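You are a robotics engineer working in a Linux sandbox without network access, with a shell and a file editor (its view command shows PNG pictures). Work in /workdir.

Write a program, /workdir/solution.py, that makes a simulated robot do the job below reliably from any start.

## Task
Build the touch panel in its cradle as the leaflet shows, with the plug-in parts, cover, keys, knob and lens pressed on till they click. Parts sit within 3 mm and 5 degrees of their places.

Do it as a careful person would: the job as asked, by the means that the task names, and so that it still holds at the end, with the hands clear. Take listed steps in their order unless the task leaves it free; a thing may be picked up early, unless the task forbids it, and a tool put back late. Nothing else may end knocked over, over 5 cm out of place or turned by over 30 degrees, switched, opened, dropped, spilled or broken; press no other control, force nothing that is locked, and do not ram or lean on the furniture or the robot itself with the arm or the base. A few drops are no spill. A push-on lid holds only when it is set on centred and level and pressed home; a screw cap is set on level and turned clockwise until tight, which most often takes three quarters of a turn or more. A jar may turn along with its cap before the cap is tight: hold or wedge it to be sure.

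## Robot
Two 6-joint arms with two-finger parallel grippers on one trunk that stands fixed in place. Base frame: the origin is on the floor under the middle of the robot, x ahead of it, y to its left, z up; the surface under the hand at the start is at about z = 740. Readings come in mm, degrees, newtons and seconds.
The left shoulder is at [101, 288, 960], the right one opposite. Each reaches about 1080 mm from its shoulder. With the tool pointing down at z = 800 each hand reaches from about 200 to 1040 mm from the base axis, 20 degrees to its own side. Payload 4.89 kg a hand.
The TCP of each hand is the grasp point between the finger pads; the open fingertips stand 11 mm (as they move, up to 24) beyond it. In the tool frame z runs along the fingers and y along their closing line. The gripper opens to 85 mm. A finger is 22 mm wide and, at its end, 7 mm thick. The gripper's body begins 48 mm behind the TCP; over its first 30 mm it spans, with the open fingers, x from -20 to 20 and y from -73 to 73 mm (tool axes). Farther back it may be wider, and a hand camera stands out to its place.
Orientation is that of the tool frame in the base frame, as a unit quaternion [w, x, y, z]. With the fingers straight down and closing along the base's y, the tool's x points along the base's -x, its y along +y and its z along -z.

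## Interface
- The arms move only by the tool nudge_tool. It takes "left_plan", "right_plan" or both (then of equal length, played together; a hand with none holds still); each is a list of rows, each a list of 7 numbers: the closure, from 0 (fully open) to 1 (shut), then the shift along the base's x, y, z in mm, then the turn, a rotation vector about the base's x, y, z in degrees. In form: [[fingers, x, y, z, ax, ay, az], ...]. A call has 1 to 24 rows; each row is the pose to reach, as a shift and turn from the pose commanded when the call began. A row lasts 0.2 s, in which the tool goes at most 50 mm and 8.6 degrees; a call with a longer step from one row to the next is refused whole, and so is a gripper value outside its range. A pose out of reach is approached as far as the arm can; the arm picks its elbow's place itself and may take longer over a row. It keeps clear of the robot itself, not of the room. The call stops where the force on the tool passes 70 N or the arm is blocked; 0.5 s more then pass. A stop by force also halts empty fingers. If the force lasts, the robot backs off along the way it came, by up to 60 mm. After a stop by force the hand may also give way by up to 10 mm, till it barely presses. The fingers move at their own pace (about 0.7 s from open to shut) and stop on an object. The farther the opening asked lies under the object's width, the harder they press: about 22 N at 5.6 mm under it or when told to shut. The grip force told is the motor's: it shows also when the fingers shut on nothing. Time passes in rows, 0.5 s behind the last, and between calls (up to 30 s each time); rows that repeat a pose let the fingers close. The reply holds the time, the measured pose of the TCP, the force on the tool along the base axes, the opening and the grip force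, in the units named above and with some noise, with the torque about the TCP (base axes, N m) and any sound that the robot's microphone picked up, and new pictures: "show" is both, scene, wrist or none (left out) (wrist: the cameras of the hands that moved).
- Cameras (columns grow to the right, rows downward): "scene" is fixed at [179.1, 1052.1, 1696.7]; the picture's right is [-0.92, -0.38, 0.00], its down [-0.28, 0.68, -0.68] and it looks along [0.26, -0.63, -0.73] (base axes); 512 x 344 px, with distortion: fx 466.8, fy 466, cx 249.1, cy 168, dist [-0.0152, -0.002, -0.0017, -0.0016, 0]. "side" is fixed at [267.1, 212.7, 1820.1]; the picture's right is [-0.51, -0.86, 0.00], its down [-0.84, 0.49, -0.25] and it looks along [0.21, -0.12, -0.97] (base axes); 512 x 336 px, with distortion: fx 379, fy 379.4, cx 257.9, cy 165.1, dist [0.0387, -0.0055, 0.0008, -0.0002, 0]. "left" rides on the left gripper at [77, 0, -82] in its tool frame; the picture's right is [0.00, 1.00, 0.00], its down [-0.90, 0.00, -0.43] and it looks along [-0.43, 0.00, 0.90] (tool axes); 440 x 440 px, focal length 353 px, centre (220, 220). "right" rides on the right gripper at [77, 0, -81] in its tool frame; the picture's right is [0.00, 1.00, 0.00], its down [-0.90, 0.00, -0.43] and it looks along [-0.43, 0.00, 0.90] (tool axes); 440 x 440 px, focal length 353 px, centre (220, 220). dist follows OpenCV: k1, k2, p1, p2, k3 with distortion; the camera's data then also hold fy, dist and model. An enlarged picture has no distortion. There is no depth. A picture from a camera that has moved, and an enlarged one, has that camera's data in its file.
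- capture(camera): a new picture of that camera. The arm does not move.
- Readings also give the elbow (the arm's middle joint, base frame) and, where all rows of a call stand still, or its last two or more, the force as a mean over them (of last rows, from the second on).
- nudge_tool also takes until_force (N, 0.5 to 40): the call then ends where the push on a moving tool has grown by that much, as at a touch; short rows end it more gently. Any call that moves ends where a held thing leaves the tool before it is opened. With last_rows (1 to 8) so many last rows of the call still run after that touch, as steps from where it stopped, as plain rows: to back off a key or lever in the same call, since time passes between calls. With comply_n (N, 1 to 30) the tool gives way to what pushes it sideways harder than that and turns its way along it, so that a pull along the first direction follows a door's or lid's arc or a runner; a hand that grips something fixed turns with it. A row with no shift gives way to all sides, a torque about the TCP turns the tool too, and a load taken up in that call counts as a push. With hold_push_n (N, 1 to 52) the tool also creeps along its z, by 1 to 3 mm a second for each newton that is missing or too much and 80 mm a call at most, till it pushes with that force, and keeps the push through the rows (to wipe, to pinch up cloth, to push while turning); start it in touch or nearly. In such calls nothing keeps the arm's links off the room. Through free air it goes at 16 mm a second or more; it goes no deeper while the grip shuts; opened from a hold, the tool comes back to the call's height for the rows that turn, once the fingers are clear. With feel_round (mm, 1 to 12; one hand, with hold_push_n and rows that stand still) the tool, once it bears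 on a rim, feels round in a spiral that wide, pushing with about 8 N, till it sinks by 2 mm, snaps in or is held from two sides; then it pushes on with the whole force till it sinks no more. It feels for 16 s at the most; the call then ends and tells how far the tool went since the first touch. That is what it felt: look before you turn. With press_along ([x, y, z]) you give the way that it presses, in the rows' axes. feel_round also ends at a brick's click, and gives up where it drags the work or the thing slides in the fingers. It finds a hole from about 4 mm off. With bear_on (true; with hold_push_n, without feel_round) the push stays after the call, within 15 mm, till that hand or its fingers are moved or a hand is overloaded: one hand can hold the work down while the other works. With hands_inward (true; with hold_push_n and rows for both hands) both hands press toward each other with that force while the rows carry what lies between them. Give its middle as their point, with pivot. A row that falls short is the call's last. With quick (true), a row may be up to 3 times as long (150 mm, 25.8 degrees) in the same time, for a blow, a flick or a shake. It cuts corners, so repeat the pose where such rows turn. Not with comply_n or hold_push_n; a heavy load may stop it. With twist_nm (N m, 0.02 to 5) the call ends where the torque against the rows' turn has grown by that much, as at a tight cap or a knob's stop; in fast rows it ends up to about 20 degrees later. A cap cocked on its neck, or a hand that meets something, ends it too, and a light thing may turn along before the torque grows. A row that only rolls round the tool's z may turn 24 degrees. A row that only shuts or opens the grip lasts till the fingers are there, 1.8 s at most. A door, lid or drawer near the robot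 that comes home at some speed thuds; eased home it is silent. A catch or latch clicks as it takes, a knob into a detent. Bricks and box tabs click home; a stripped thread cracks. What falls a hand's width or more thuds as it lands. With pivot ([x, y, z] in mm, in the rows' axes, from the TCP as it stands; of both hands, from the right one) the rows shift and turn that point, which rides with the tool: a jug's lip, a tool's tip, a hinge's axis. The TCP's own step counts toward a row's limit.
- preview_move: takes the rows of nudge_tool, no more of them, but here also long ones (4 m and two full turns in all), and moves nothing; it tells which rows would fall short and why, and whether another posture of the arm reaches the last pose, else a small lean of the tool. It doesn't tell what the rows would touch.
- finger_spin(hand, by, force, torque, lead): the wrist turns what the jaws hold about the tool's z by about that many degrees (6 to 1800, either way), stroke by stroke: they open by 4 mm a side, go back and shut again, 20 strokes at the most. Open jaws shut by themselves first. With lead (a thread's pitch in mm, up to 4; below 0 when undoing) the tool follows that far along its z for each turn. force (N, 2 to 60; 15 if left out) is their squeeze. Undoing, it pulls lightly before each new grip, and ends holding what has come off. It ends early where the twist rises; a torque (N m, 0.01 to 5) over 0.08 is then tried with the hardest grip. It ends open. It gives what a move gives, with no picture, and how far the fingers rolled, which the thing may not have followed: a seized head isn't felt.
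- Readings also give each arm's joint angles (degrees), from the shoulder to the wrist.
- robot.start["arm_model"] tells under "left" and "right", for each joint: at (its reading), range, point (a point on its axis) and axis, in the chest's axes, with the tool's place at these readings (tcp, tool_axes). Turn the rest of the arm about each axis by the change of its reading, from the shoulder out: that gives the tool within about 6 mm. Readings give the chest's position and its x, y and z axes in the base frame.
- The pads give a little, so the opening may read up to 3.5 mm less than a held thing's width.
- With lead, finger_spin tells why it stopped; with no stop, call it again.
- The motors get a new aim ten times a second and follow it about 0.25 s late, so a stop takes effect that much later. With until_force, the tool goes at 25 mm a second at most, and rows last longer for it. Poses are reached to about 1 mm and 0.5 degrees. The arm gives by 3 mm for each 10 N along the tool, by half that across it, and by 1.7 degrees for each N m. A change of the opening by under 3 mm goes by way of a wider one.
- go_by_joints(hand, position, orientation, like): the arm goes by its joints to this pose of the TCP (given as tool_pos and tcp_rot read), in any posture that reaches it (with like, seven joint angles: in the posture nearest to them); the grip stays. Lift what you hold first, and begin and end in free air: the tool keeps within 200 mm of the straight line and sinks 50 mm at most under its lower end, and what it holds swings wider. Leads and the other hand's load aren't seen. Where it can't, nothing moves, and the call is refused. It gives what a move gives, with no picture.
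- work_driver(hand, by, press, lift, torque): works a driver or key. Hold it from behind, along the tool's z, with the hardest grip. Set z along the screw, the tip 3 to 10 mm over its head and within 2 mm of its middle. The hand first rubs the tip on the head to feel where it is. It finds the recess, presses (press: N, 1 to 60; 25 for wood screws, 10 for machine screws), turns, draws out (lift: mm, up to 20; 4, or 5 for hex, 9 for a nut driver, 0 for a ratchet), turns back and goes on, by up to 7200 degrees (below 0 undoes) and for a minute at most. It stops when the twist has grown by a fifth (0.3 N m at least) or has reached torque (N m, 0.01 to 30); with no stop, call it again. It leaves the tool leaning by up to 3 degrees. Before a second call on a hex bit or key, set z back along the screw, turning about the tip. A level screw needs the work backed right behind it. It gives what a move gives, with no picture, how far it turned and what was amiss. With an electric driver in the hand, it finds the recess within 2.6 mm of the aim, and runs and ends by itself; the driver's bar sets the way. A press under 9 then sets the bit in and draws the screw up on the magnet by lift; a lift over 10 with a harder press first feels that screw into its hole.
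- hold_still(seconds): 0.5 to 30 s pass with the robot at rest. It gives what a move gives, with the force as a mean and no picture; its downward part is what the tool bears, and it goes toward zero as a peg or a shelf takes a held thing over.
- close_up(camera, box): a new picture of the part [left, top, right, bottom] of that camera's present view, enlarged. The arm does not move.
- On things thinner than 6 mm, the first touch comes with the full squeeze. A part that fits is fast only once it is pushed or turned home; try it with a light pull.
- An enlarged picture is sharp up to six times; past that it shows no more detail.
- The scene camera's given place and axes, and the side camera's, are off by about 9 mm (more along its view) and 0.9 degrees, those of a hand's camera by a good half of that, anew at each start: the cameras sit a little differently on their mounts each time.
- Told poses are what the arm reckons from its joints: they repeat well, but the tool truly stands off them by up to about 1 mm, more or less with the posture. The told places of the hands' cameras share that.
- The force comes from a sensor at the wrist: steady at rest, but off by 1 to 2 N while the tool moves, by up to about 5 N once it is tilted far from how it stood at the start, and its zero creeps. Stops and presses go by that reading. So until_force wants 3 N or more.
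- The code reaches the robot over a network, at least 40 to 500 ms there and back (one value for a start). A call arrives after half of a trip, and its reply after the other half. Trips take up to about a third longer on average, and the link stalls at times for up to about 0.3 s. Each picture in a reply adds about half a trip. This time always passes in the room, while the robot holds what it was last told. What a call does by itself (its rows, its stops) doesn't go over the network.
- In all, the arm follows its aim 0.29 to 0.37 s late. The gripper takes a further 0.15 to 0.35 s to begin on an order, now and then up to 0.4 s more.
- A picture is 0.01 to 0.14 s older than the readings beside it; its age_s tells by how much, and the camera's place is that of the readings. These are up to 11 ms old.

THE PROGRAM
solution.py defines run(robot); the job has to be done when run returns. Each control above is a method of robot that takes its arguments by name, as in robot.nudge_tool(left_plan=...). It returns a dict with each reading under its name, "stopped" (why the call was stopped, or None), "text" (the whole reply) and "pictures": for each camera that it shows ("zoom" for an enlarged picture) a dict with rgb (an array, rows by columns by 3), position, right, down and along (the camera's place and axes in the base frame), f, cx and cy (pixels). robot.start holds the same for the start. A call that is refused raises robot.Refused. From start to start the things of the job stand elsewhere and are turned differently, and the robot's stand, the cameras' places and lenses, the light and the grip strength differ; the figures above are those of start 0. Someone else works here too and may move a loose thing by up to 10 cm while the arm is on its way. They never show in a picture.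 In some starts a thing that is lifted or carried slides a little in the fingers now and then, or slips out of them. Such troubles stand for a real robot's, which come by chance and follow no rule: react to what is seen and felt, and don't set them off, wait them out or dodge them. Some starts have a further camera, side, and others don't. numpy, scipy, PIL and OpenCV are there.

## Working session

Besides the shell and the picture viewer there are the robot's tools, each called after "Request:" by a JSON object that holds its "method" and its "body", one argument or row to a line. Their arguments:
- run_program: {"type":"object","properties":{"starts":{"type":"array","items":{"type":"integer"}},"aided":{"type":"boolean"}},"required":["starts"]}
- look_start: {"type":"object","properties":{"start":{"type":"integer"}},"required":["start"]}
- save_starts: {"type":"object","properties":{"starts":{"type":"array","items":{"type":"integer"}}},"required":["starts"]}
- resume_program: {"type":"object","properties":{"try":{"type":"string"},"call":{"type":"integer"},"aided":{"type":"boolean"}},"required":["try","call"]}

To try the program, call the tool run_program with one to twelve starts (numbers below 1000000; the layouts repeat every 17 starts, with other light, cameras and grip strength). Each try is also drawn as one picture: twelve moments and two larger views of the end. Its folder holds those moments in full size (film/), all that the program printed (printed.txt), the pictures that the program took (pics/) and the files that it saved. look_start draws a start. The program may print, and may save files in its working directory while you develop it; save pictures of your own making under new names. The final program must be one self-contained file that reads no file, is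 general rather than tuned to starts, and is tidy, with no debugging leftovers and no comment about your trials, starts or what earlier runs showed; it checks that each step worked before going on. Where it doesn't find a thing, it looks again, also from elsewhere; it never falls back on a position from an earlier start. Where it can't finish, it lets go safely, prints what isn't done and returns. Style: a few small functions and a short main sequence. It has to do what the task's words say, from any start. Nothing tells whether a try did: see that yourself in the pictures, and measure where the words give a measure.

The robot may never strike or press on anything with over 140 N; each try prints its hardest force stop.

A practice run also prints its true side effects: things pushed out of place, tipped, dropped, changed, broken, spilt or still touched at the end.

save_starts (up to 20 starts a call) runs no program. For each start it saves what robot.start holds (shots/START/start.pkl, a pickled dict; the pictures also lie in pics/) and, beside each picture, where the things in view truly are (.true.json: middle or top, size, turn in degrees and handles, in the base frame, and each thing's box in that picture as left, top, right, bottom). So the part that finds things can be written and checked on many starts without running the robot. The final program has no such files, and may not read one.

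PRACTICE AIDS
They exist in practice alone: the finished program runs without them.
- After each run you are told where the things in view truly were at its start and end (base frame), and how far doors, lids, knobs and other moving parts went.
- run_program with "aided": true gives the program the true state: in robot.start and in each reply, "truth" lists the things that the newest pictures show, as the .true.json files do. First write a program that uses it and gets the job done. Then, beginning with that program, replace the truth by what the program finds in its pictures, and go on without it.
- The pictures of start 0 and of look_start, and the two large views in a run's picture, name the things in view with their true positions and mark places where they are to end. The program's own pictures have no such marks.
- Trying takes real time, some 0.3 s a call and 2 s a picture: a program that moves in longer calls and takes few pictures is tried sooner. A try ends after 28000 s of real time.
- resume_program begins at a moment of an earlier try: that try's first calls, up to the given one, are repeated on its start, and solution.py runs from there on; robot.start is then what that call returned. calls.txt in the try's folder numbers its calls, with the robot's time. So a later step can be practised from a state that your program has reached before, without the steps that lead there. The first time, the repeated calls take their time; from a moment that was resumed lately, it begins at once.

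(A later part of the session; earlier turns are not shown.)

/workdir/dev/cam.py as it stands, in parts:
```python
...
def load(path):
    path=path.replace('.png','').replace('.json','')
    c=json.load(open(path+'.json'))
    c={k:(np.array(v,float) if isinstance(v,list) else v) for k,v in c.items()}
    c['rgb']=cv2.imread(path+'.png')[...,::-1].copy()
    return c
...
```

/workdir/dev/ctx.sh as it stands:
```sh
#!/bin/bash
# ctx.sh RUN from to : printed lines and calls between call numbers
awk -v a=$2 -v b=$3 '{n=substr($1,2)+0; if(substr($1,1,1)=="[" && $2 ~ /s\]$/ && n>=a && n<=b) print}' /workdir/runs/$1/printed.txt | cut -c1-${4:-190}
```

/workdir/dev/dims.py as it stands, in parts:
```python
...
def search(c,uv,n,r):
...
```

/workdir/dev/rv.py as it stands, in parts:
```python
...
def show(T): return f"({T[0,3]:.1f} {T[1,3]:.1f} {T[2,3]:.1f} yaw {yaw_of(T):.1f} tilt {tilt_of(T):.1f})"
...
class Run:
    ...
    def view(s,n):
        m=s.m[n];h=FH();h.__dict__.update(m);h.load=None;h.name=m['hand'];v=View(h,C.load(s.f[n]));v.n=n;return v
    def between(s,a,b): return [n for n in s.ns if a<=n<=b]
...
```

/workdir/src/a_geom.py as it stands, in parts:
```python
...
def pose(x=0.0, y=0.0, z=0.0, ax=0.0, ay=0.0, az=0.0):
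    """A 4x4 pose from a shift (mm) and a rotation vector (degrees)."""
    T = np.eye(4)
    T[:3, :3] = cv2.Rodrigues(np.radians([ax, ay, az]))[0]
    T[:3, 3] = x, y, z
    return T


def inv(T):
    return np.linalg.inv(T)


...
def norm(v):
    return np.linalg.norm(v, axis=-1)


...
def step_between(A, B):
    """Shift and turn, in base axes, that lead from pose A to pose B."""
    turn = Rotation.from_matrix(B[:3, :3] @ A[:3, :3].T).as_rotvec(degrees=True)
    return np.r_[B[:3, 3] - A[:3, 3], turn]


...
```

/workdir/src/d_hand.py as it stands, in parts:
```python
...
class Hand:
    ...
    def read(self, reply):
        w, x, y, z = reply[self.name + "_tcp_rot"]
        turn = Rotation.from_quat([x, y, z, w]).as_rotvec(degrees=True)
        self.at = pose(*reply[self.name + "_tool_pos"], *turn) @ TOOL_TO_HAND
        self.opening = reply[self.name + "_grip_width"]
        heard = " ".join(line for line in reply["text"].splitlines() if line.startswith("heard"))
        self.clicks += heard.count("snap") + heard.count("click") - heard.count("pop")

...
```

```bash
cd /workdir && cat src/x_pop.py && python3 - <<'P'
import glob,re,collections
st=collections.defaultdict(list)
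for f in sorted(glob.glob('runs/018*/printed.txt')):
    kind=None;seq=[]
    for l in open(f):
        m=re.search(r'===== (.*)',l)
        if m or 'RESULT' in l:
            if kind and seq: st[kind.split()[-1]].append(' '.join(seq))
            kind=m.group(1) if m else None;seq=[]
        m=re.search(r'\] down (\d+) \[(.*)\] (-?\d)',l)
        if m: seq.append(f"{m.group(1)}:{float(m.group(2).split()[2]):.1f}"+('*' if m.group(3)=='1' else ''))
for k,v in st.items():
    print(k,len(v),'single:',sum(' ' not in s for s in v),[round(f(float(s.split(':')[1].strip('*')) for s in v if ' ' not in s),1) for f in(min,max)] if any(' ' not in s for s in v) else '', [s for s in v if ' ' in s])
P
```

```text
def _run(robot):
    hand = Hand(robot, 'left')
    cover = pose(559.6, 101.3, 758.4, az=-89.8)
    def force(): return robot.hold_still(seconds=1)['left_force']
    def pull(name, x, y, tips, width, yaw=0):
        T = cover @ pose(x, y, tips + tip_reach(width), az=yaw)
        hand.go(raised(T, 40), raised(T, 12), opening=width + 8, rest=2)
        hand.settle(raised(T, 12))
        hand.push_down(12, 4, 2)
        f0 = force()
        hand.set_opening(width - 12)
        log(name, 'gripped', hand.opening, f0, force()); hand.look()
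        for dz in (2, 5, 9):
            hand.go(raised(T, dz), pace=1)
            log(name, dz, force())
        hand.look()
        hand.push_down(12, 3, 0.5)
        log(name, 'down', step_between(T, hand.at).round(2))
        hand.push_down(6, 6, 0.5)
        log(name, 'down', step_between(T, hand.at).round(2))
        hand.set_opening(width + 6)
        hand.go(raised(T, 40))
    pull('knob', 64, 14, 49, 24.4)
    pull('cover', 0, 42, 44, 4)
    pull('red', 36, -33, 44.5, 16)
    pull('green', -54, -33, 44.5, 16)
shell 12 single: 9 [-2.4, 1.8] ['5:4.5 8:0.5', '5:4.7 8:-0.4', '5:4.8 8:0.8']
board 12 single: 12 [-0.8, 1.3] []
buzzer 12 single: 11 [-0.5, 1.2] ['5:4.8 8:1.4*']
block 12 single: 7 [-0.5, 3.9] ['5:4.1 8:3.3 12:0.4*', '5:6.3 8:5.6 5:6.9 8:6.3 5:7.0 8:7.0 5:5.8 8:5.5 5:6.3 8:6.1 5:6.7 8:6.3 5:7.1 8:6.6 5:5.3 8:4.3*', '5:2.8 8:0.0*', '5:2.7 8:-0.2*', '5:5.8 8:5.2 5:6.2 8:5.8 5:6.8 8:6.7 5:4.2 8:1.5*']
relay 24 single: 20 [-0.7, 0.9] ['5:2.9 8:0.4*', '5:3.1 8:0.6*', '5:7.1 8:7.1 5:6.7 8:5.7 5:4.0 8:4.0 5:4.3*', '5:3.2 8:1.2*']
spacer 48 single: 48 [-1.4, 1.5] []
carrier 12 single: 12 [0.1, 1.1] []
module 12 single: 10 [0.9, 1.9] ['5:4.1 8:3.4', '5:9.7 8:9.5 5:7.9 8:8.0 5:7.1 8:1.0']
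glass 9 single: 9 [0.1, 3.1] []
cover 9 single: 6 [-0.3, 0.6] ['5:1.7 8:1.5 12:0.8 18:0.7 5:5.0 8:0.6 12:1.4 18:1.3 5:3.6 8:0.7*', '5:1.2 8:-0.0*', '5:1.5 8:1.3 12:0.5 18:0.5 5:5.5 8:0.9 12:0.8 18:0.8 5:3.0 8:0.3* 5:-0.9 8:-0.8 12:-0.8 18:-1.5*']
cap 33 single: 25 [-1.0, 1.5] ['5:7.1 8:7.1 5:7.5 8:7.3 5:7.4 8:7.4 5:6.1 8:3.0*', '5:3.7 8:-0.5*', '5:3.4 8:-0.7*', '5:7.0 8:6.9 5:5.4 8:2.0*', '5:3.4 8:0.3*', '5:4.5 8:2.9*', '5:4.4 8:4.4 5:4.4 8:4.3 5:4.5 8:4.5 5:3.7 8:1.0*', '5:5.3 8:1.3*']
lens 8 single: 7 [-0.4, 2.2] ['5:-2.6 8:-2.6 12:-2.6 18:-2.7 5:2.8 8:2.8 12:2.7 18:2.7 5:5.4 8:5.4 5:4.9 8:4.9 5:5.2 8:5.0 5:-6.3 8:-7.4*']
knob 8 single: 5 [-0.6, 1.1] ['5:7.5 8:-0.3*', '5:1.8 8:0.7*', '5:7.3 8:0.0*']
```

```bash
cd /workdir && python3 - <<'P'
import glob,re
for f in sorted(glob.glob('runs/018*/printed.txt')):
    kind=None;seq=[]
    for l in open(f):
        m=re.search(r'===== (.*)',l)
        if m or 'RESULT' in l:
            if len(seq)>3: print(f[5:-12],kind,seq[0],seq[-1],len(seq))
            kind=m.group(1) if m else None;seq=[]
        m=re.search(r'\[(\d+) .*\] down ',l)
        if m: seq.append(m.group(1))
P
awk '/===== terminal/,/===== relay/' runs/018_start3/printed.txt | grep -v "leads\|down 5" | cut -c1-150 | sed -E 's/ +/ /g' | head -60
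```

```text
018_start1 front cover 537 560 10
018_start12 terminal block 175 258 16
018_start14 red key cap 616 635 8
018_start2 relay 202 223 7
018_start2 red key cap 641 647 4
018_start8 terminal block 172 194 8
018_start8 display module 472 489 6
018_start8 front cover 553 589 14
018_start8 blue key cap 665 685 8
018_start8 lens 820 854 16
[152 240s] ===== terminal block
[155 250s] inspect terminal block [(0.95, [297.3, 67.1])]
[156 250s] grasp right 2.75 (297.3 67.1 771.4 yaw 59.8 tilt 0.0) (491.7 -45.2 793.0 yaw 90.2 tilt 0.1) 12 0
[158 254s] hover [-0.34 -0.31 -0. 0. -0. 0.03] 1.0 1.0
[160 260s] gripped 12.0 12 [-0.67 0.08 -0.33 0.14 0.21 -0.07]
[161 260s] ref [-0.2 -0.09 -0. 0. 0. -0.05] 0.79
[164 262s] held [([-0.0, 0.2, 0.2, 0.0, -0.0, -0.0], 0.87), ([-0.0, 0.2, 0.2, 0.0, -0.0, -0.0], 0.87)]
[166 266s] held [([0.0, -0.2, -0.3, 0.0, 0.0, 0.0], 0.84), ([0.0, -0.2, -0.3, 0.0, 0.0, 0.0], 0.84)]
[168 268s] held [([-0.0, 0.0, 0.0, 0.0, 0.0, -0.0], 0.84), ([-0.0, 0.0, 0.0, 0.0, 0.0, -0.0], 0.84)]
[168 268s] host [-0.18 -0.14 -0.01 -0. -0. -0.01] 0.85 89
[169 270s] settled [-0.05 0.29 11.19 0.13 0.19 -0.06]
[170 274s] >> heard: snap
[176 280s] CHECK terminal block [ 0.12 -0.21 0.95 0.23 0.02 -0.17] 0.99 0.5
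[176 280s] ===== relay
```

```bash
cd /workdir && cat > dev/c2.sh <<'P'
#!/bin/bash
/workdir/dev/ctx.sh $1 $2 $3 400 | grep -v "leads\|down 5\|poses" | sed -E 's/ +/ /g; s/ [0-9]+s\]/]/; s/, (-?0\.0, ){2}-?0\.0\]/]/g; s/, /,/g' | cut -c1-${4:-140}
P
chmod +x dev/c2.sh; dev/c2.sh 018_start12 155 215; echo; dev/c2.sh 018_start8 152 200 | head -24
```

```text
[156] inspect terminal block [(0.94,[291.9,63.8])]
[157] grasp left 2.04 (291.9 63.8 771.7 yaw 50.1 tilt 0.0) (441.3 3.4 793.2 yaw -89.9 tilt 0.0) 12 0
[160] hover [-0.15 -0.3 -0. 0. -0. 0.1 ] 1.0 1.0
[162] gripped 12.0 12 [-0.41 -0.24 -0.45 0.3 -0.11 -0.07]
[163] ref [ 0.08 -0.46 -0. -0. -0. 0.03] 0.82
[166] held [([-0.0,-0.0,0.2],0.84),([-0.0,-0.0,0.2],0.84)]
[168] held [([0.0,0.6,1.4],0.67),([0.0,0.8,1.7],0.77)]
[170] held [([0.0,0.3,0.6],0.33),([0.0,0.7,2.1],0.7)]
[170] host [-0.43 -0.31 0.01 0. 0. -0.01] 0.98 62
[174] settled [-0.34 0.49 11.01 0.39 0.12 0.25]
[176] down 8 [-0.04 0.59 5.61 0.39 0.12 0.25] 0
[178] held [([0.0,0.2,0.2],0.37),([0.0,0.6,2.6],0.71)]
[178] host [-0.46 -0.72 0.02 0. 0. -0.01] 0.98 59
[180] settled [-0.23 0.3 11.31 -0.1 -0.04 -0.24]
[182] down 8 [ 0.17 0.7 6.31 -0.02 -0.12 -0.24] 0
[184] held [([0.0,0.5,1.5],0.51),([0.0,0.7,1.7],0.69)]
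[184] host [-0.28 -0.96 0.01 0. 0. -0.01] 0.97 60
[188] settled [ 0.39 0.25 11.01 0.39 0.12 -0.24]
[190] down 8 [ 0.79 -0.15 7.01 0.14 0.04 0.25] 0
[192] held [([0.0,0.4,1.6],0.53),([0.0,0.7,1.9],0.68)]
[192] host [-0.28 -1.01 0.02 0. 0. -0.01] 1.0 60
[195] settled [ 0.23 -0.31 10.85 0.22 0.12 -0.24]
[197] down 8 [ 0.33 -0.01 5.55 0.22 0.12 -0.24] 0
[199] held [([0.0,0.3,1.1],0.34),([0.0,0.7,2.0],0.77)]
[199] host [-0.27 -1.18 0.02 0. 0. -0.01] 1.0 66
[203] settled [-0.43 0.56 11.34 -0.1 -0.04 0.25]
[205] down 8 [ 0.27 0.46 6.14 -0.1 -0.04 0.25] 0
[207] held [([0.0,0.3,0.6],0.31),([0.0,0.7,2.0],0.76)]
[207] host [-0.08 -0.98 0.02 0. 0. -0.01] 0.97 60
[211] settled [-0.52 -0.44 10.54 0.39 0.12 0.25]
[213] down 8 [-0.02 0.26 6.34 0.39 0.12 0.25] 0
[213] SETBACK it doesn't go into its seat

[154] inspect terminal block [(0.98,[603.9,18.3])]
[155] grasp left 0.94 (603.9 18.3 770.6 yaw 82.6 tilt 0.0) (592.9 103.6 792.2 yaw 0.1 tilt 0.0) 28 0
[157] hover [-0.25 -0.54 -0.07 0. -0. 0.16] 1.0 1.0
[159] gripped 27.9 28 [-0.13 -0.54 -0.62 0.16 -0.01 -0.2 ]
[160] ref [-0.2 -0.76 -0. -0. -0. 0.03] 0.82
[163] held [([0.0,0.2,-0.1],0.84),([0.0,0.2,-0.1],0.84)]
[165] held [([0.0,0.3,1.6],0.57),([0.0,0.5,1.7],0.63)]
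[167] held [([-0.0,0.2,1.5],0.58),([-0.0,0.4,1.5],0.6)]
[167] host [-0.68 0.17 -0.01 0. 0. -0.01] 0.78 105
[171] settled [ 0.06 0.53 10.7 -0.12 0.23 0.29]
[173] down 8 [-0.54 -0.07 5.2 -0.24 0.35 0.29] 0
[175] held [([-0.0,0.3,1.8],0.71),([-0.0,0.3,1.9],0.7)]
[175] host [-0.02 -0.01 -0. -0. -0. 0. ] 0.84 106
[176] settled [-0.1 -0.14 11.63 -0.12 0.23 -0.18]
[178] down 8 [-0.8 -0.34 5.83 -0.12 0.35 -0.18] 0
[180] held [([-0.0,-0.0,1.5],0.64),([-0.0,0.3,1.5],0.59)]
[180] host [-0.11 0.1 -0. -0. -0. 0. ] 0.81 109
[184] settled [ 0.59 0.46 11.16 -0.47 -0.11 0.39]
[186] down 8 [ 0.99 0.36 6.66 -0.35 -0.22 0.28] 0
[188] held [([-0.0,0.1,1.2],0.63),([-0.0,0.4,1.3],0.67)]
[188] host [-0.19 -0.02 -0. 0. -0. 0. ] 0.85 107
[192] settled [-0.03 -0.32 9.76 0.33 -0.11 0.28]
[194] >> heard: snap
[194] down 8 [-0.43 -0.62 1.46 0.1 0. 0.39] 1
```

```bash
cd /workdir && python3 dev/rv.py 4 330 018_start12 163-170 018_start8 160-167 && dev/c2.sh 018_start14 597 637 | head -20; dev/c2.sh 018_start2 183 225 | head -20
```

```text
[598] CHECK blue key cap [ 0.07 -0.69 0.71 -0.1 0.02 0.32] 0.95 0.95
[598] ===== red key cap
[601] inspect red key cap [(0.87,[533.6,179.9])]
[602] grasp left 0.96 (533.6 179.9 770.9 yaw 3.1 tilt 0.0) (625.9 63.3 826.3 yaw -89.9 tilt 0.1) 16 0
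[604] hover [-0.12 -0.31 0.01 0. -0. -0.02] 1.0 1.0
[606] gripped 16.0 16 [ 0.71 -0.41 -0.28 -0.11 -0.35 0.48]
[607] ref [-0.17 -0.45 -0. 0. -0. -0.02] 0.57
[610] held [([-0.0,-0.5,0.4],0.72),([-0.0,-0.5,0.4],0.71)]
[612] held [([-0.0,-0.0,0.6],0.39),([-0.0,0.0,2.7],0.68)]
[614] held [([-0.0,-0.3,2.1],0.78),([-0.0,-0.3,2.1],0.75)]
[614] host [-0.15 -0.64 0.02 -0. 0. -0. ] 0.73 74
[615] settled [-0.14 0.21 10.92 -0.04 -0.09 -0.1 ]
[617] down 8 [ 0.16 -0.29 7.12 0.13 -0.09 -0.1 ] 0
[619] held [([-0.0,0.0,1.9],0.59),([-0.0,0.2,2.4],0.74)]
[619] host [-0.13 -0.61 0.02 -0. 0. -0. ] 0.7 74
[620] settled [ 0.16 -0.32 11.35 -0.04 -0.09 -0.11]
[622] down 8 [ 0.66 -0.12 7.35 -0.2 -0.25 -0.11] 0
[624] held [([-0.0,-0.1,0.1],0.44),([-0.0,-0.1,2.5],0.77)]
[624] host [-0.01 -0.7 0.02 -0. 0. -0. ] 0.79 75
[625] settled [ 0.02 0.17 10.79 0.29 -0.09 -0.11]
[184] inspect relay [(0.97,[619.8,-91.6])]
[185] grasp left 0.59 (619.8 -91.6 771.2 yaw 14.3 tilt 0.0) (678.8 92.2 792.8 yaw -89.9 tilt 0.0) 13 0
[187] hover [-0.15 0.01 -0.01 0. -0. -0.64] 1.0 1.0
[189] gripped 12.8 13 [ 0.35 -0.01 0.19 -0.16 0.33 -0.28]
[190] ref [-0.29 -0.55 0. 0. 0. 0.11] 0.85
[193] held [([0.0,-0.1,0.7],0.73),([0.0,-0.1,0.7],0.73)]
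[195] held [([-0.0,-0.2,-0.3],0.44),([0.0,-0.2,2.7],0.62)]
[197] held [([-0.0,-0.1,-0.1],0.47),([0.0,-0.0,2.8],0.72)]
[197] host [-0.11 0.27 -0.01 0. 0. 0.01] 0.89 89
[201] settled [-0.06 -0.83 10.11 -0.31 -0.34 0.37]
[203] down 8 [ 0.24 -1.13 7.11 -0.31 -0.34 0.37] 0
[205] held [([-0.0,-0.1,-0.4],0.47),([0.0,-0.1,2.5],0.71)]
[205] host [-0.14 0.34 -0.01 0. 0. 0.01] 0.9 86
[209] settled [-0.77 -0.19 11.09 -0.31 -0.34 0.37]
[211] down 8 [-0.27 0.71 5.69 -0.15 -0.34 0.37] 0
[213] held [([-0.0,-0.2,-0.3],0.43),([0.0,-0.1,2.6],0.48)]
[213] host [-0.27 0.21 -0.01 0. 0. 0.02] 0.92 74
[217] settled [-0.12 -0.06 10.54 0.1 -0.1 -0.12]
[219] down 8 [-0.02 -0.16 4.04 0.02 -0.18 -0.03] 0
[221] held [([-0.0,-0.1,-0.5],0.58),([0.0,0.1,2.5],0.67)]
```

View /workdir/view/s.png

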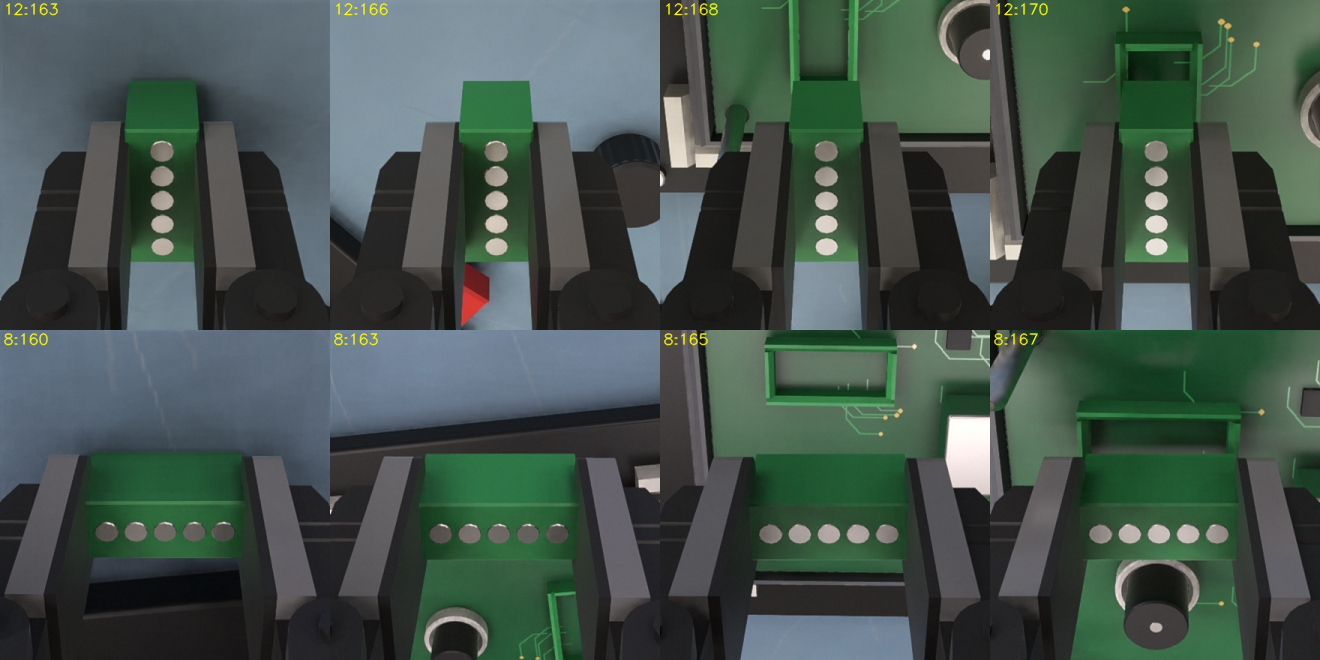

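```bash
cd /workdir && cat > dev/rel.py <<'P'
exec(open('/workdir/dev/rv.py').read().split("if __name__")[0])
for a in sys.argv[1:]:
    if 'start' in a: r=Run(a);continue
    lo,hi=map(int,a.split('-'));first=None
    for n in r.between(lo,hi):
        v=r.view(n);R=inv(v.hand_at)@v.told;first=R if first is None else first
        print(r.name[9:],n,step_between(first,R).round(2),v.f,v.centre.round(1),show(v.hand_at))
    print('mount',step_between(pose(),v.hand.mount).round(2))
P
python3 dev/rel.py 018_start12 163-184 018_start8 160-167 018_start2 190-197; sed -n 163,170p runs/018_start12/calls_full.txt | cut -c1-220
```

```text
12 163 [0. 0. 0. 0. 0. 0.] 963.8 [212.7  35. ] (292.3 64.0 772.1 yaw 50.2 tilt 0.3)
12 166 [-0.08 -0.06  0.2   0.02 -0.01 -0.  ] 963.8 [218.1  35. ] (292.1 64.0 842.1 yaw 50.2 tilt 0.3)
12 168 [ 1.78  0.71 -0.18  0.08  0.06  0.06] 963.8 [218.1  35. ] (441.1 2.9 841.8 yaw -89.8 tilt 0.1)
12 170 [ 1.88  0.83  0.02  0.06  0.05 -0.07] 963.8 [218.1  35. ] (440.0 3.1 805.7 yaw -89.7 tilt 0.1)
12 178 [ 2.08  0.73  0.32  0.06  0.07 -0.06] 963.8 [218.1  35. ] (439.9 3.5 805.3 yaw -89.7 tilt 0.1)
12 184 [ 1.68  0.98  0.02  0.07  0.08 -0.09] 963.8 [218.1  35. ] (439.7 2.6 805.4 yaw -90.2 tilt 0.1)
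mount [ 0.7  -1.29 -2.67 -0.03 -0.38  0.16]
8 160 [0. 0. 0. 0. 0. 0.] 912.8 [237.6  69.4] (604.0 18.8 771.2 yaw 82.8 tilt 0.2)
8 163 [0.06 0.31 0.2  0.02 0.01 0.  ] 912.8 [242.8  72. ] (604.1 18.6 840.6 yaw 82.8 tilt 0.2)
8 165 [ 1.5   0.8   0.32  0.06  0.03 -0.07] 912.8 [242.8  72. ] (593.1 104.5 841.2 yaw 0.5 tilt 0.1)
8 167 [ 1.13  1.01  0.47  0.07 -0.07 -0.04] 912.8 [242.8  72. ] (593.3 104.2 805.5 yaw 0.5 tilt 0.2)
mount [ 2.54  1.83  2.38 -0.19 -0.02 -0.61]
2 190 [0. 0. 0. 0. 0. 0.] 857.3 [208.6  48.1] (619.4 -91.6 771.0 yaw 14.6 tilt 0.4)
2 193 [ 0.19 -0.05  0.2  -0.   -0.03  0.02] 857.3 [213.4  50.5] (619.0 -91.7 841.3 yaw 14.6 tilt 0.4)
2 195 [ 1.9  -0.35  0.45  0.05  0.05  0.06] 857.3 [213.4  50.5] (678.8 92.2 840.4 yaw -89.7 tilt 0.5)
2 197 [ 1.8  -0.14  0.65  0.04  0.05  0.01] 857.3 [213.4  50.5] (679.1 91.9 803.6 yaw -89.6 tilt 0.5)
mount [-0.84  2.47 11.33  0.59 -0.26 -0.08]
163 264.1 close_up  0  {'camera': 'left', 'box': [142, 207, 303, 368]} -> ['2.73 times; it has an f, cx and cy of its own']
164 265.8 nudge_tool left 3 [1.0, 0.0, 0.0, 12.0, 0.0, -0.0, -0.0] {} -> [292.5, 63.8, 784.2] [-0.4, -0.6, -0.7] 12.0 37.4 []
165 267.2 nudge_tool left 3 [1.0, 0.0, 0.0, 58.0, 0.0, -0.0, 0.0] {} -> [292.1, 64.0, 842.1] [-0.2, -0.6, -0.5] 12.0 37.5 []
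166 267.2 close_up  0  {'camera': 'left', 'box': [140, 207, 301, 368]} -> ['2.73 times; it has an f, cx and cy of its own']
167 272.3 nudge_tool left 19 [1.0, 149.0, -60.8, -0.1, 0.06, -0.41, -139.93] {} -> [441.1, 2.9, 841.8] [-0.9, -0.5, -0.2] 12.0 38.1 []
168 272.3 close_up  0  {'camera': 'left', 'box': [140, 207, 301, 368]} -> ['2.73 times; it has an f, cx and cy of its own']
169 274.5 nudge_tool left 5 [1.0, -0.8, 0.0, -35.9, -0.0, -0.0, 0.0] {} -> [440.0, 3.1, 805.7] [-0.2, -0.9, 0.5] 12.0 37.2 []
170 274.5 close_up  0  {'camera': 'left', 'box': [140, 207, 301, 368]} -> ['2.73 times; it has an f, cx and cy of its own']
```

```bash
cd /workdir && cat > dev/rel2.py <<'P'
exec(open('/workdir/dev/rv.py').read().split("if __name__")[0])
for a in sys.argv[1:]:
    r=Run(a)
    for h in('left','right'):
        ms=[r.m[n] for n in r.ns if r.m[n]['hand']==h]
        A_=np.concatenate([np.c_[m['at'][:3,:3],np.eye(3)[:,:2]] for m in ms]);y=np.concatenate([np.array(m['position'])-m['at'][:3,3] for m in ms])
        x=np.linalg.lstsq(A_,y,rcond=None)[0];res=(y-A_@x).reshape(-1,3)
        x0=np.linalg.lstsq(A_[:,:3],y,rcond=None)[0];res0=(y-A_[:,:3]@x0).reshape(-1,3)
        P=np.array([m['at'][:3,3] for m in ms]);P=(P-P.mean(0))/100
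        B_=np.c_[A_,np.concatenate([np.kron(np.eye(3),p) for p in P])];x2=np.linalg.lstsq(B_,y,rcond=None)[0];res2=(y-B_@x2).reshape(-1,3)
        print(a[4:],h,len(ms),x.round(2),'rigid',res0.std(0).round(2),'with b',res.std(0).round(2),'linear',res2.std(0).round(2))
P
python3 dev/rel2.py 018_start{12,8,2,14,7,16}; cat runs/018_start12/pics/$(ls runs/018_start12/pics | grep zoom.json | head -1)
```

```text
start12 left 108 [-76.92   0.03  81.63  -0.06  -1.03] rigid [0.27 0.26 0.17] with b [0.17 0.21 0.17] linear [0.17 0.2  0.16]
start12 right 66 [-78.05   0.01  80.68   0.4   -0.32] rigid [0.21 0.27 0.21] with b [0.16 0.17 0.21] linear [0.16 0.17 0.2 ]
start8 left 178 [-76.88  -0.01  81.63   0.84  -0.5 ] rigid [0.36 0.38 0.18] with b [0.17 0.2  0.16] linear [0.16 0.2  0.16]
start8 right 36 [-76.89   0.03  81.24   0.48   0.28] rigid [0.3  0.23 0.15] with b [0.21 0.17 0.15] linear [0.21 0.16 0.15]
start2 left 105 [-76.87  -0.02  81.63  -0.61  -0.64] rigid [0.32 0.34 0.18] with b [0.17 0.18 0.18] linear [0.16 0.17 0.18]
start2 right 76 [-76.93  -0.03  81.25   0.11  -0.41] rigid [0.23 0.22 0.19] with b [0.17 0.19 0.19] linear [0.17 0.19 0.19]
start14 left 146 [-76.88  -0.02  81.63  -0.04  -1.07] rigid [0.48 0.34 0.16] with b [0.2  0.19 0.16] linear [0.19 0.18 0.16]
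start14 right 32 [-76.87   0.03  81.18   0.49  -0.38] rigid [0.25 0.26 0.14] with b [0.19 0.18 0.14] linear [0.19 0.16 0.12]
start7 left 113 [-76.91  -0.02  81.61  -0.39   0.69] rigid [0.32 0.32 0.16] with b [0.17 0.18 0.16] linear [0.17 0.18 0.16]
start7 right 55 [-76.87  -0.04  81.29  -0.45   0.01] rigid [0.2  0.28 0.19] with b [0.14 0.22 0.19] linear [0.13 0.22 0.18]
start16 left 134 [-76.9    0.01  81.66   0.99   0.02] rigid [0.33 0.43 0.17] with b [0.19 0.17 0.17] linear [0.19 0.17 0.16]
start16 right 34 [-77.1   -0.06  81.09   0.23   0.48] rigid [0.28 0.24 0.14] with b [0.19 0.18 0.14] linear [0.18 0.16 0.13]
{"position": [450.0, 254.3, 1017.1], "right": [-0.5014, 0.8652, 0.0038], "down": [0.7819, 0.4512, 0.4301], "along": [0.3704, 0.2186, -0.9028], "f": 428.6, "cx": 220.0, "cy": 267.4, "age_s": 0.034}
```

```bash
cd /workdir && cat > dev/rel3.py <<'P'
exec(open('/workdir/dev/rv.py').read().split("if __name__")[0])
for a in sys.argv[1:]:
    r=Run(a)
    for h in('left','right'):
        ns=[n for n in r.ns if r.m[n]['hand']==h];ms=[r.m[n] for n in ns]
        js=[json.load(open(r.f[n][:-4]+'.json')) for n in ns]
        Rc=[np.column_stack([j[k] for k in('right','down','along')]) for j in js]
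        A_=np.concatenate([np.c_[R,np.eye(3)[:,:2]] for R in Rc]);y=np.concatenate([np.array(m['position'])-m['at'][:3,3] for m in ms])
        x=np.linalg.lstsq(A_,y,rcond=None)[0];res=(y-A_@x).reshape(-1,3)
        R0=ms[0]['at'][:3,:3].T@Rc[0]
        w=np.concatenate([Rotation.from_matrix(R@R0.T@m['at'][:3,:3].T).as_rotvec(degrees=True) for R,m in zip(Rc,ms)])
        xw=np.linalg.lstsq(A_,w,rcond=None)[0];rw=(w-A_@xw).reshape(-1,3)
        print(a[4:],h,'pos res',res.std(0).round(2),'max',np.sort(norm(res))[-3:].round(2),'rot b',xw[3:].round(3),rw.std(0).round(3),np.sort(norm(rw))[-2:].round(2))
P
python3 dev/rel3.py 018_start{12,8,2,14}; grep -m3 -n "hold_still" runs/01[1-7]*/calls_full.txt | cut -c1-200 | head; sed -n 1,3p runs/018_start12/calls.txt; grep -n "capture" runs/018_start12/calls.txt | head -2
```

```text
start12 left pos res [0.16 0.18 0.18] max [0.5  0.58 0.87] rot b [ 0.029 -0.064] [0.05  0.038 0.043] [0.15 0.16]
start12 right pos res [0.16 0.15 0.21] max [0.52 0.6  0.75] rot b [ 0.015 -0.066] [0.049 0.045 0.055] [0.13 0.21]
start8 left pos res [0.16 0.17 0.18] max [0.56 0.61 0.62] rot b [ 0.004 -0.105] [0.046 0.044 0.053] [0.14 0.15]
start8 right pos res [0.2  0.15 0.16] max [0.45 0.49 0.5 ] rot b [ 0.004 -0.097] [0.04  0.045 0.036] [0.11 0.11]
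start2 left pos res [0.17 0.16 0.18] max [0.58 0.6  0.77] rot b [-0.057 -0.024] [0.047 0.042 0.035] [0.13 0.14]
start2 right pos res [0.17 0.17 0.19] max [0.54 0.63 0.91] rot b [-0.061 -0.019] [0.049 0.049 0.045] [0.16 0.18]
start14 left pos res [0.17 0.17 0.18] max [0.53 0.57 0.58] rot b [-0.027  0.118] [0.048 0.051 0.049] [0.17 0.17]
start14 right pos res [0.17 0.14 0.19] max [0.41 0.45 0.49] rot b [-0.005  0.127] [0.044 0.044 0.051] [0.12 0.12]
runs/011_start11/calls_full.txt:2:2 809.3 hold_still  0  {'seconds': 1} -> [637.2, -374.6, 814.0] [-0.9, -0.6, -0.5] 64.0 0.1 []
runs/011_start11/calls_full.txt:5:5 816.2 hold_still  0  {'seconds': 1} -> [636.9, -375.3, 773.9] [-0.4, -0.7, -0.3] 62.4 0.0 []
runs/011_start11/calls_full.txt:7:7 822.0 hold_still  0  {'seconds': 1} -> [636.7, -375.1, 766.8] [-0.6, 0.0, 0.6] 62.4 0.1 []
runs/012_start11/calls_full.txt:5:5 907.0 hold_still  0  {'seconds': 1} -> [636.4, -402.3, 761.8] [0.0, 0.4, -0.1] 62.4 0.5 []
runs/012_start11/calls_full.txt:8:8 912.2 hold_still  0  {'seconds': 1} -> [636.3, -402.2, 766.0] [0.3, 0.2, -0.5] 42.4 0.0 []
runs/012_start11/calls_full.txt:10:10 916.1 hold_still  0  {'seconds': 1} -> [636.4, -402.2, 771.7] [0.1, -0.4, -0.9] 42.4 0.0 []
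runs/013_start11/calls_full.txt:5:5 906.5 hold_still  0  {'seconds': 1} -> [637.3, -398.4, 765.9] [0.3, 0.0, 0.6] 64.4 0.0 []
runs/013_start11/calls_full.txt:8:8 912.0 hold_still  0  {'seconds': 1} -> [636.8, -398.2, 770.0] [0.3, -0.2, -0.9] 42.4 0.0 []
runs/013_start11/calls_full.txt:10:10 915.9 hold_still  0  {'seconds': 1} -> [636.8, -398.4, 775.2] [0.0, -0.5, -0.5] 42.4 0.2 []
runs/014_start11/calls_full.txt:5:5 906.6 hold_still  0  {'seconds': 1} -> [617.2, -404.1, 764.4] [0.1, 0.1, -0.4] 64.4 0.0 []
1 3.2 s nudge_tool
2 5.2 s nudge_tool
3 5.4 s capture
3:3 5.4 s capture
5:5 8.0 s capture
```

```bash
cd /workdir && for s in 1 8 2 4 6 7 12 14 16; do echo -n "$s: "; awk '/===== cover glass/,/===== green/' runs/018_start$s/printed.txt | grep -E "CHECK cover glass| down |grasp.* 4 [0-9]+$" | head -4 | sed -E 's/^\[[^]]*\]//; s/ +/ /g; s/\(.*\) \(/(/' | tr '\n' '|'; echo; done; dev/c2.sh 018_start8 799 856 | head -40; python3 dev/rv.py 4 330 018_start1 516-516 534-534 542-542 553-553 018_start8 531-531 550-558 569-569
```

```text
1:  down 5 [ 0.78 0.53 2.27 0.27 -0.29 -0.2 ] 0| CHECK cover glass [ 0.5 0.82 0.04 1.18 -0.71 -0.27] 0.77 0.71| grasp right 0.94 (617.6 -37.0 826.1 yaw 0.0 tilt 0.0) 4 0| down 5 [-0.05 -0.12 1.67 0.15 -0.02 0.12] 0|
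8:  down 5 [ 0.49 0.15 3.06 -0.19 0.05 -0.26] 0| CHECK cover glass [ 0.52 0.06 -0.29 1.11 -0.7 -0.32] 0.8 0.73| grasp right 0.3 (619.3 113.0 825.8 yaw 0.1 tilt 0.1) 4 0| down 5 [0.23 0.09 1.54 0.28 0.07 0.3 ] 0|
2:  down 5 [-0. 0.15 0.1 0.36 0.03 0.19] 0| CHECK cover glass [-1.07 -0.6 1.2 -1.25 0.2 0.31] 0.76 0.72| grasp right 0.25 (668.0 12.7 825.5 yaw 0.0 tilt 0.1) 4 0| down 5 [0.6 0.27 1.18 0.02 0.09 0.11] 0|
4:  down 5 [-0.2 -0.09 1.24 0.19 -0.08 0.01] 0| CHECK cover glass [-1.3 0.07 -0.88 0.32 0.15 0.02] 0.8 0.75| grasp right 0.29 (467.2 63.6 826.3 yaw -0.1 tilt 0.1) 4 0| grasp right 0.29 (467.2 63.6 826.3 yaw -0.1 tilt 0.1) 4 0|
6:  down 5 [ 0.2 0.57 0.75 -0.08 0.15 -0.07] 0| CHECK cover glass [-0.39 -0.81 2.28 -0.44 -0.14 -0.05] 0.91 0.87| grasp right 0.73 (617.7 14.6 826.2 yaw -0.1 tilt 0.1) 4 0| down 5 [-0.18 0.13 0.44 -0.07 0.02 -0.23] 1|
7:  down 5 [ 0.31 0.12 0.78 0.25 -0.26 0. ] 0| CHECK cover glass [-0.37 -0.56 1.63 -0.85 0.31 -0.35] 0.84 0.8| grasp right 0.25 (567.4 63.4 825.8 yaw 0.1 tilt 0.1) 4 0| down 5 [ 0.14 -0.38 0.58 0.2 0.08 0.42] 1|
12:  down 5 [-0.13 0.49 0.44 -0.12 -0.31 -0.12] 0| CHECK cover glass [-0.12 -0.14 0.28 -0.41 0.04 0.03] 0.83 0.78| grasp right 0.28 (468.8 13.1 826.6 yaw -0.1 tilt 0.1) 4 0| down 5 [ 0.07 -0.35 0.34 0.26 0.07 0.01] 1|
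14:  down 5 [ 0.35 0.43 0.28 0.09 -0.1 0.03] 0| CHECK cover glass [-0.6 -0.06 1.22 -0.13 0.29 0.09] 0.77 0.74| grasp left 0.57 (667.7 61.6 825.7 yaw 0.0 tilt 0.1) 4 0| down 5 [ 0.07 0.11 0.11 0.04 -0.03 0.05] 1|
16:  down 5 [-0.1 -0.25 0.55 0.27 -0.14 0.09] 0| CHECK cover glass [-0.62 0.31 0.12 -0.18 0.38 0.3 ] 0.83 0.78| grasp left 0.26 (619.3 113.6 826.1 yaw 0.3 tilt 0.0) 4 0| down 5 [-0.7 -0.14 -0.32 0.06 -0.09 -0.34] 1|
[799] CHECK red key cap [-0.91 1.02 0.36 -0.04 -0.04 -0.15] 0.99 0.99
[799] ===== lens
[802] inspect lens [(0.8,[739.5,420.5])]
[803] grasp left 0.98 (739.5 420.5 770.6 yaw 15.0 tilt 0.0) (579.7 85.3 826.0 yaw -89.8 tilt 0.0) 15 0
[805] hover [-0.9 0.26 0.01 -0. -0. 0. ] 1.0 1.0
[807] gripped 14.9 15 [ 0.81 0.15 0.83 0.45 0.06 -0.06]
[808] ref [-0.88 -0.54 -0.01 -0. 0. -0. ] 0.89
[811] held [([0.0,0.3,-0.1],0.89),([0.0,0.3,-0.0],0.89)]
[813] held [([-0.0,-0.1,-0.1],0.55),([-0.0,-0.1,-1.1],0.52)]
[815] held [([-0.0,-0.0,0.1],0.42),([0.0,0.0,-7.8],0.52)]
[815] host [-0.81 1.06 -0.01 -0. -0. 0. ] 0.67 42
[819] settled [-0.24 0.13 11.24 -0.17 0. 0.01]
[821] down 8 [ 0.16 -0.17 -2.56 -0.01 -0.16 0.01] 0
[822] down 12 [ 0.76 -0.47 -2.56 0.23 -0.08 0.01] 0
[823] down 18 [ 0.96 -0.37 -2.66 0.23 -0.08 0.01] 0
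[825] held [([0.0,-0.0,0.1],0.48),([-0.0,-0.1,-2.4],0.54)]
[825] host [-0.71 0.76 -0. -0. 0. 0. ] 0.68 37
[827] settled [ 0.07 0.17 10.79 0.15 0.01 0.01]
[829] down 8 [ 0.87 -0.33 2.79 0.15 -0.16 0.01] 0
[830] down 12 [ 0.97 -0.33 2.69 0.15 -0.16 0.01] 0
[831] down 18 [ 0.87 -0.23 2.69 0.07 -0.4 0.01] 0
[833] held [([-0.0,-0.1,0.3],0.53),([0.0,-0.1,-1.7],0.5)]
[833] host [-0.66 0.99 -0. -0. -0. 0.01] 0.7 43
[834] settled [-0.29 0.04 11.07 0.07 0.25 0.01]
[836] down 8 [-0.19 -0.06 5.37 0.07 0.09 0.01] 0
[838] held [([0.0,0.1,-0.2],0.43),([0.0,-0.0,-1.7],0.46)]
[838] host [-0.83 0.98 -0.01 -0. -0. 0.01] 0.65 43
[839] settled [-0.28 0.25 10.8 0.07 0.09 0. ]
[841] down 8 [ 0.32 -0.45 4.9 0.07 0.09 0. ] 0
[843] held [([0.0,-0.0,-0.2],0.48),([0.0,0.0,-7.2],0.49)]
[843] host [-0.72 0.85 -0.01 -0. -0. 0.01] 0.52 42
[847] settled [-0.06 -0.52 10.25 0.07 0.09 0.01]
[849] down 8 [ 0.34 0.48 5.05 -0.01 0.17 0.01] 0
[851] held [([0.0,-0.0,-0.2],0.41),([0.0,-0.0,-8.0],0.53)]
[851] host [-0.67 0.66 -0. 0. -0. 0. ] 0.44 45
[852] settled [ 0.28 -0.12 11.24 -0.01 0.17 0.01]
[854] >> heard: snap
[854] down 8 [-0.82 -0.02 -7.36 0.07 0.09 0.01] 1
```

View /workdir/view/s.png

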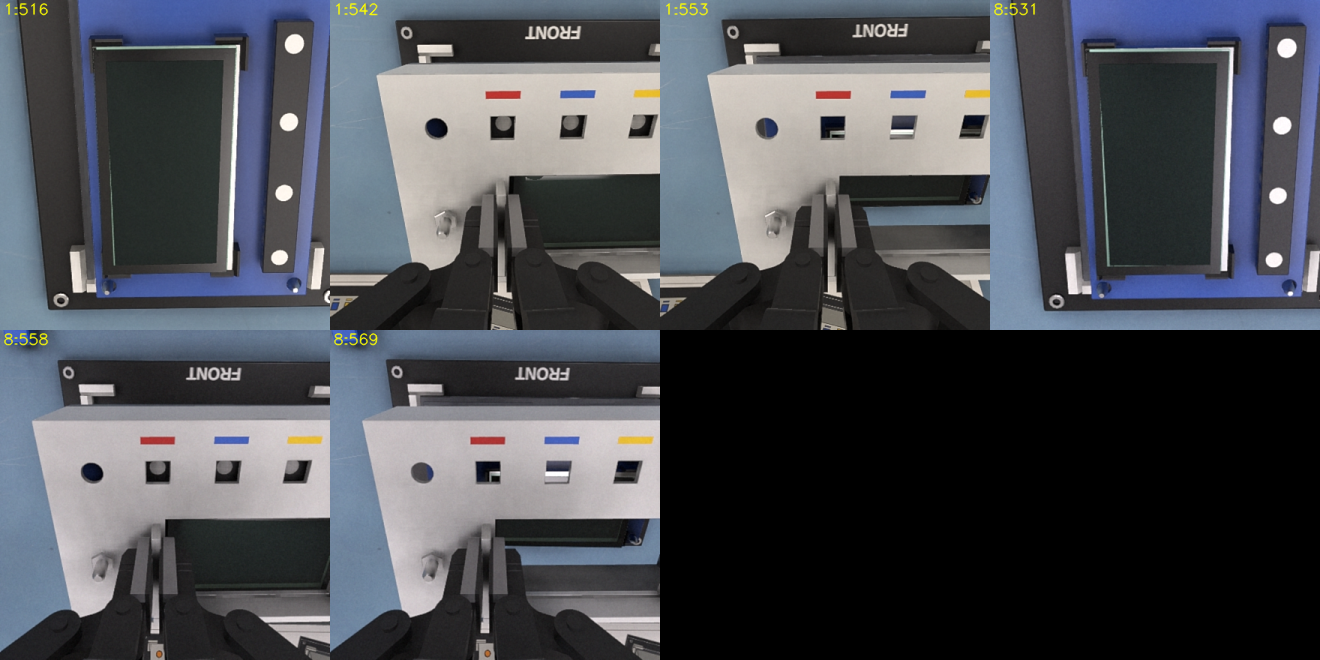

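```bash
cd /workdir && for s in 1 8; do awk '/===== cover glass/,/===== front/' runs/018_start$s/printed.txt | grep -v "leads\|poses" | sed -E 's/ +/ /g' | cut -c1-150; done; grep "CHECK cover glass" runs/018_start{2,16}/printed.txt | cut -c1-50; python3 dev/rv.py 3 440 018_start1 504-516 018_start2 505-507 018_start8 520-531
```

```text
[479 886s] ===== cover glass
[483 903s] inspect cover glass [(0.68, [726.9, -399.0])]
[492 919s] study cover glass 0.82 (725.3 -398.0 744.4 yaw 175.3 tilt 5.0) -0.1
[493 919s] grasp right 0.42 (727.0 -398.0 763.2 yaw -4.7 tilt 5.0) (624.3 12.2 811.7 yaw 90.0 tilt 0.0) 54 0
[495 933s] hover [-0.02 0.44 -0.09 0. 0. -0.02] 0.75 0.73
[497 939s] gripped 54.1 54 [-0.64 0.09 -0.59 -0.28 0.55 0.03]
[498 939s] ref [-0.18 0.08 -0.01 -0. -0. 0.06] 0.53
[501 943s] held [([0.5, 0.1, -0.0, -0.1, 0.3, 0.0], 0.72), ([0.5, 0.1, 0.1, -0.1, 0.4, 0.0], 0.73)]
[503 948s] held [([0.6, 0.5, -0.6, 0.1, -0.1, -0.1], 0.79), ([0.6, 0.5, -0.5, 0.1, -0.1, -0.1], 0.77)]
[505 951s] held [([0.5, 0.5, -0.1, 0.2, 0.2, 0.3], 0.77), ([0.5, 0.5, -0.0, 0.2, 0.3, 0.3], 0.78)]
[505 951s] host [-0.37 0.1 0.02 0. -0. 0.03] 0.39 336
[509 957s] settled [ 0.38 0.53 9.37 -0.06 0.04 -0.36]
[510 960s] down 5 [ 0.78 0.53 2.27 0.27 -0.29 -0.2 ] 0
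[516 967s] CHECK cover glass [ 0.5 0.82 0.04 1.18 -0.71 -0.27] 0.77 0.71
[516 967s] ===== front cover
[495 718s] ===== cover glass
[499 733s] inspect cover glass [(0.55, [570.4, -254.9]), (0.24, [637.9, -263.6])]
[508 746s] study cover glass 0.75 (570.2 -253.8 745.3 yaw 163.1 tilt 5.9) 0.1
[509 746s] grasp right 0.41 (568.2 -253.8 763.9 yaw -16.9 tilt 5.9) (625.6 161.7 811.3 yaw 89.6 tilt 0.1) 54 0
[513 762s] hover [-0.01 -0.29 -0.15 0. 0. -0.01] 0.71 0.69
[515 767s] gripped 53.9 54 [-0.76 -0.06 0.22 -0.03 0.18 -0.09]
[516 767s] ref [-0.3 0.42 0.02 0.01 0. 0.11] 0.55
[519 770s] held [([0.4, -0.2, -0.2, 0.7, 0.3, -0.2], 0.69), ([0.3, -0.1, -0.0, 0.7, 0.5, -0.3], 0.7)]
[521 775s] held [([0.1, -1.0, -0.0, 0.3, 0.6, -0.2], 0.64), ([0.4, -0.2, -8.0, 0.1, -9.5, -1.0], 0.54)]
[523 777s] held [([0.2, -0.9, -0.1, 0.5, 0.6, -0.0], 0.67), ([-0.9, 0.0, -6.4, 0.6, 8.5, 0.6], 0.56)]
[523 777s] host [-0.13 -0.15 0. -0. 0. 0.13] 0.41 381
[524 778s] settled [-0.01 -0.25 8.66 -0.27 0.13 -0.26]
[525 781s] down 5 [ 0.49 0.15 3.06 -0.19 0.05 -0.26] 0
[531 787s] CHECK cover glass [ 0.52 0.06 -0.29 1.11 -0.7 -0.32] 0.8 0.73
[531 787s] ===== front cover
runs/018_start2/printed.txt:[505 818s] CHECK cover
runs/018_start16/printed.txt:[438 630s] CHECK cove
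```

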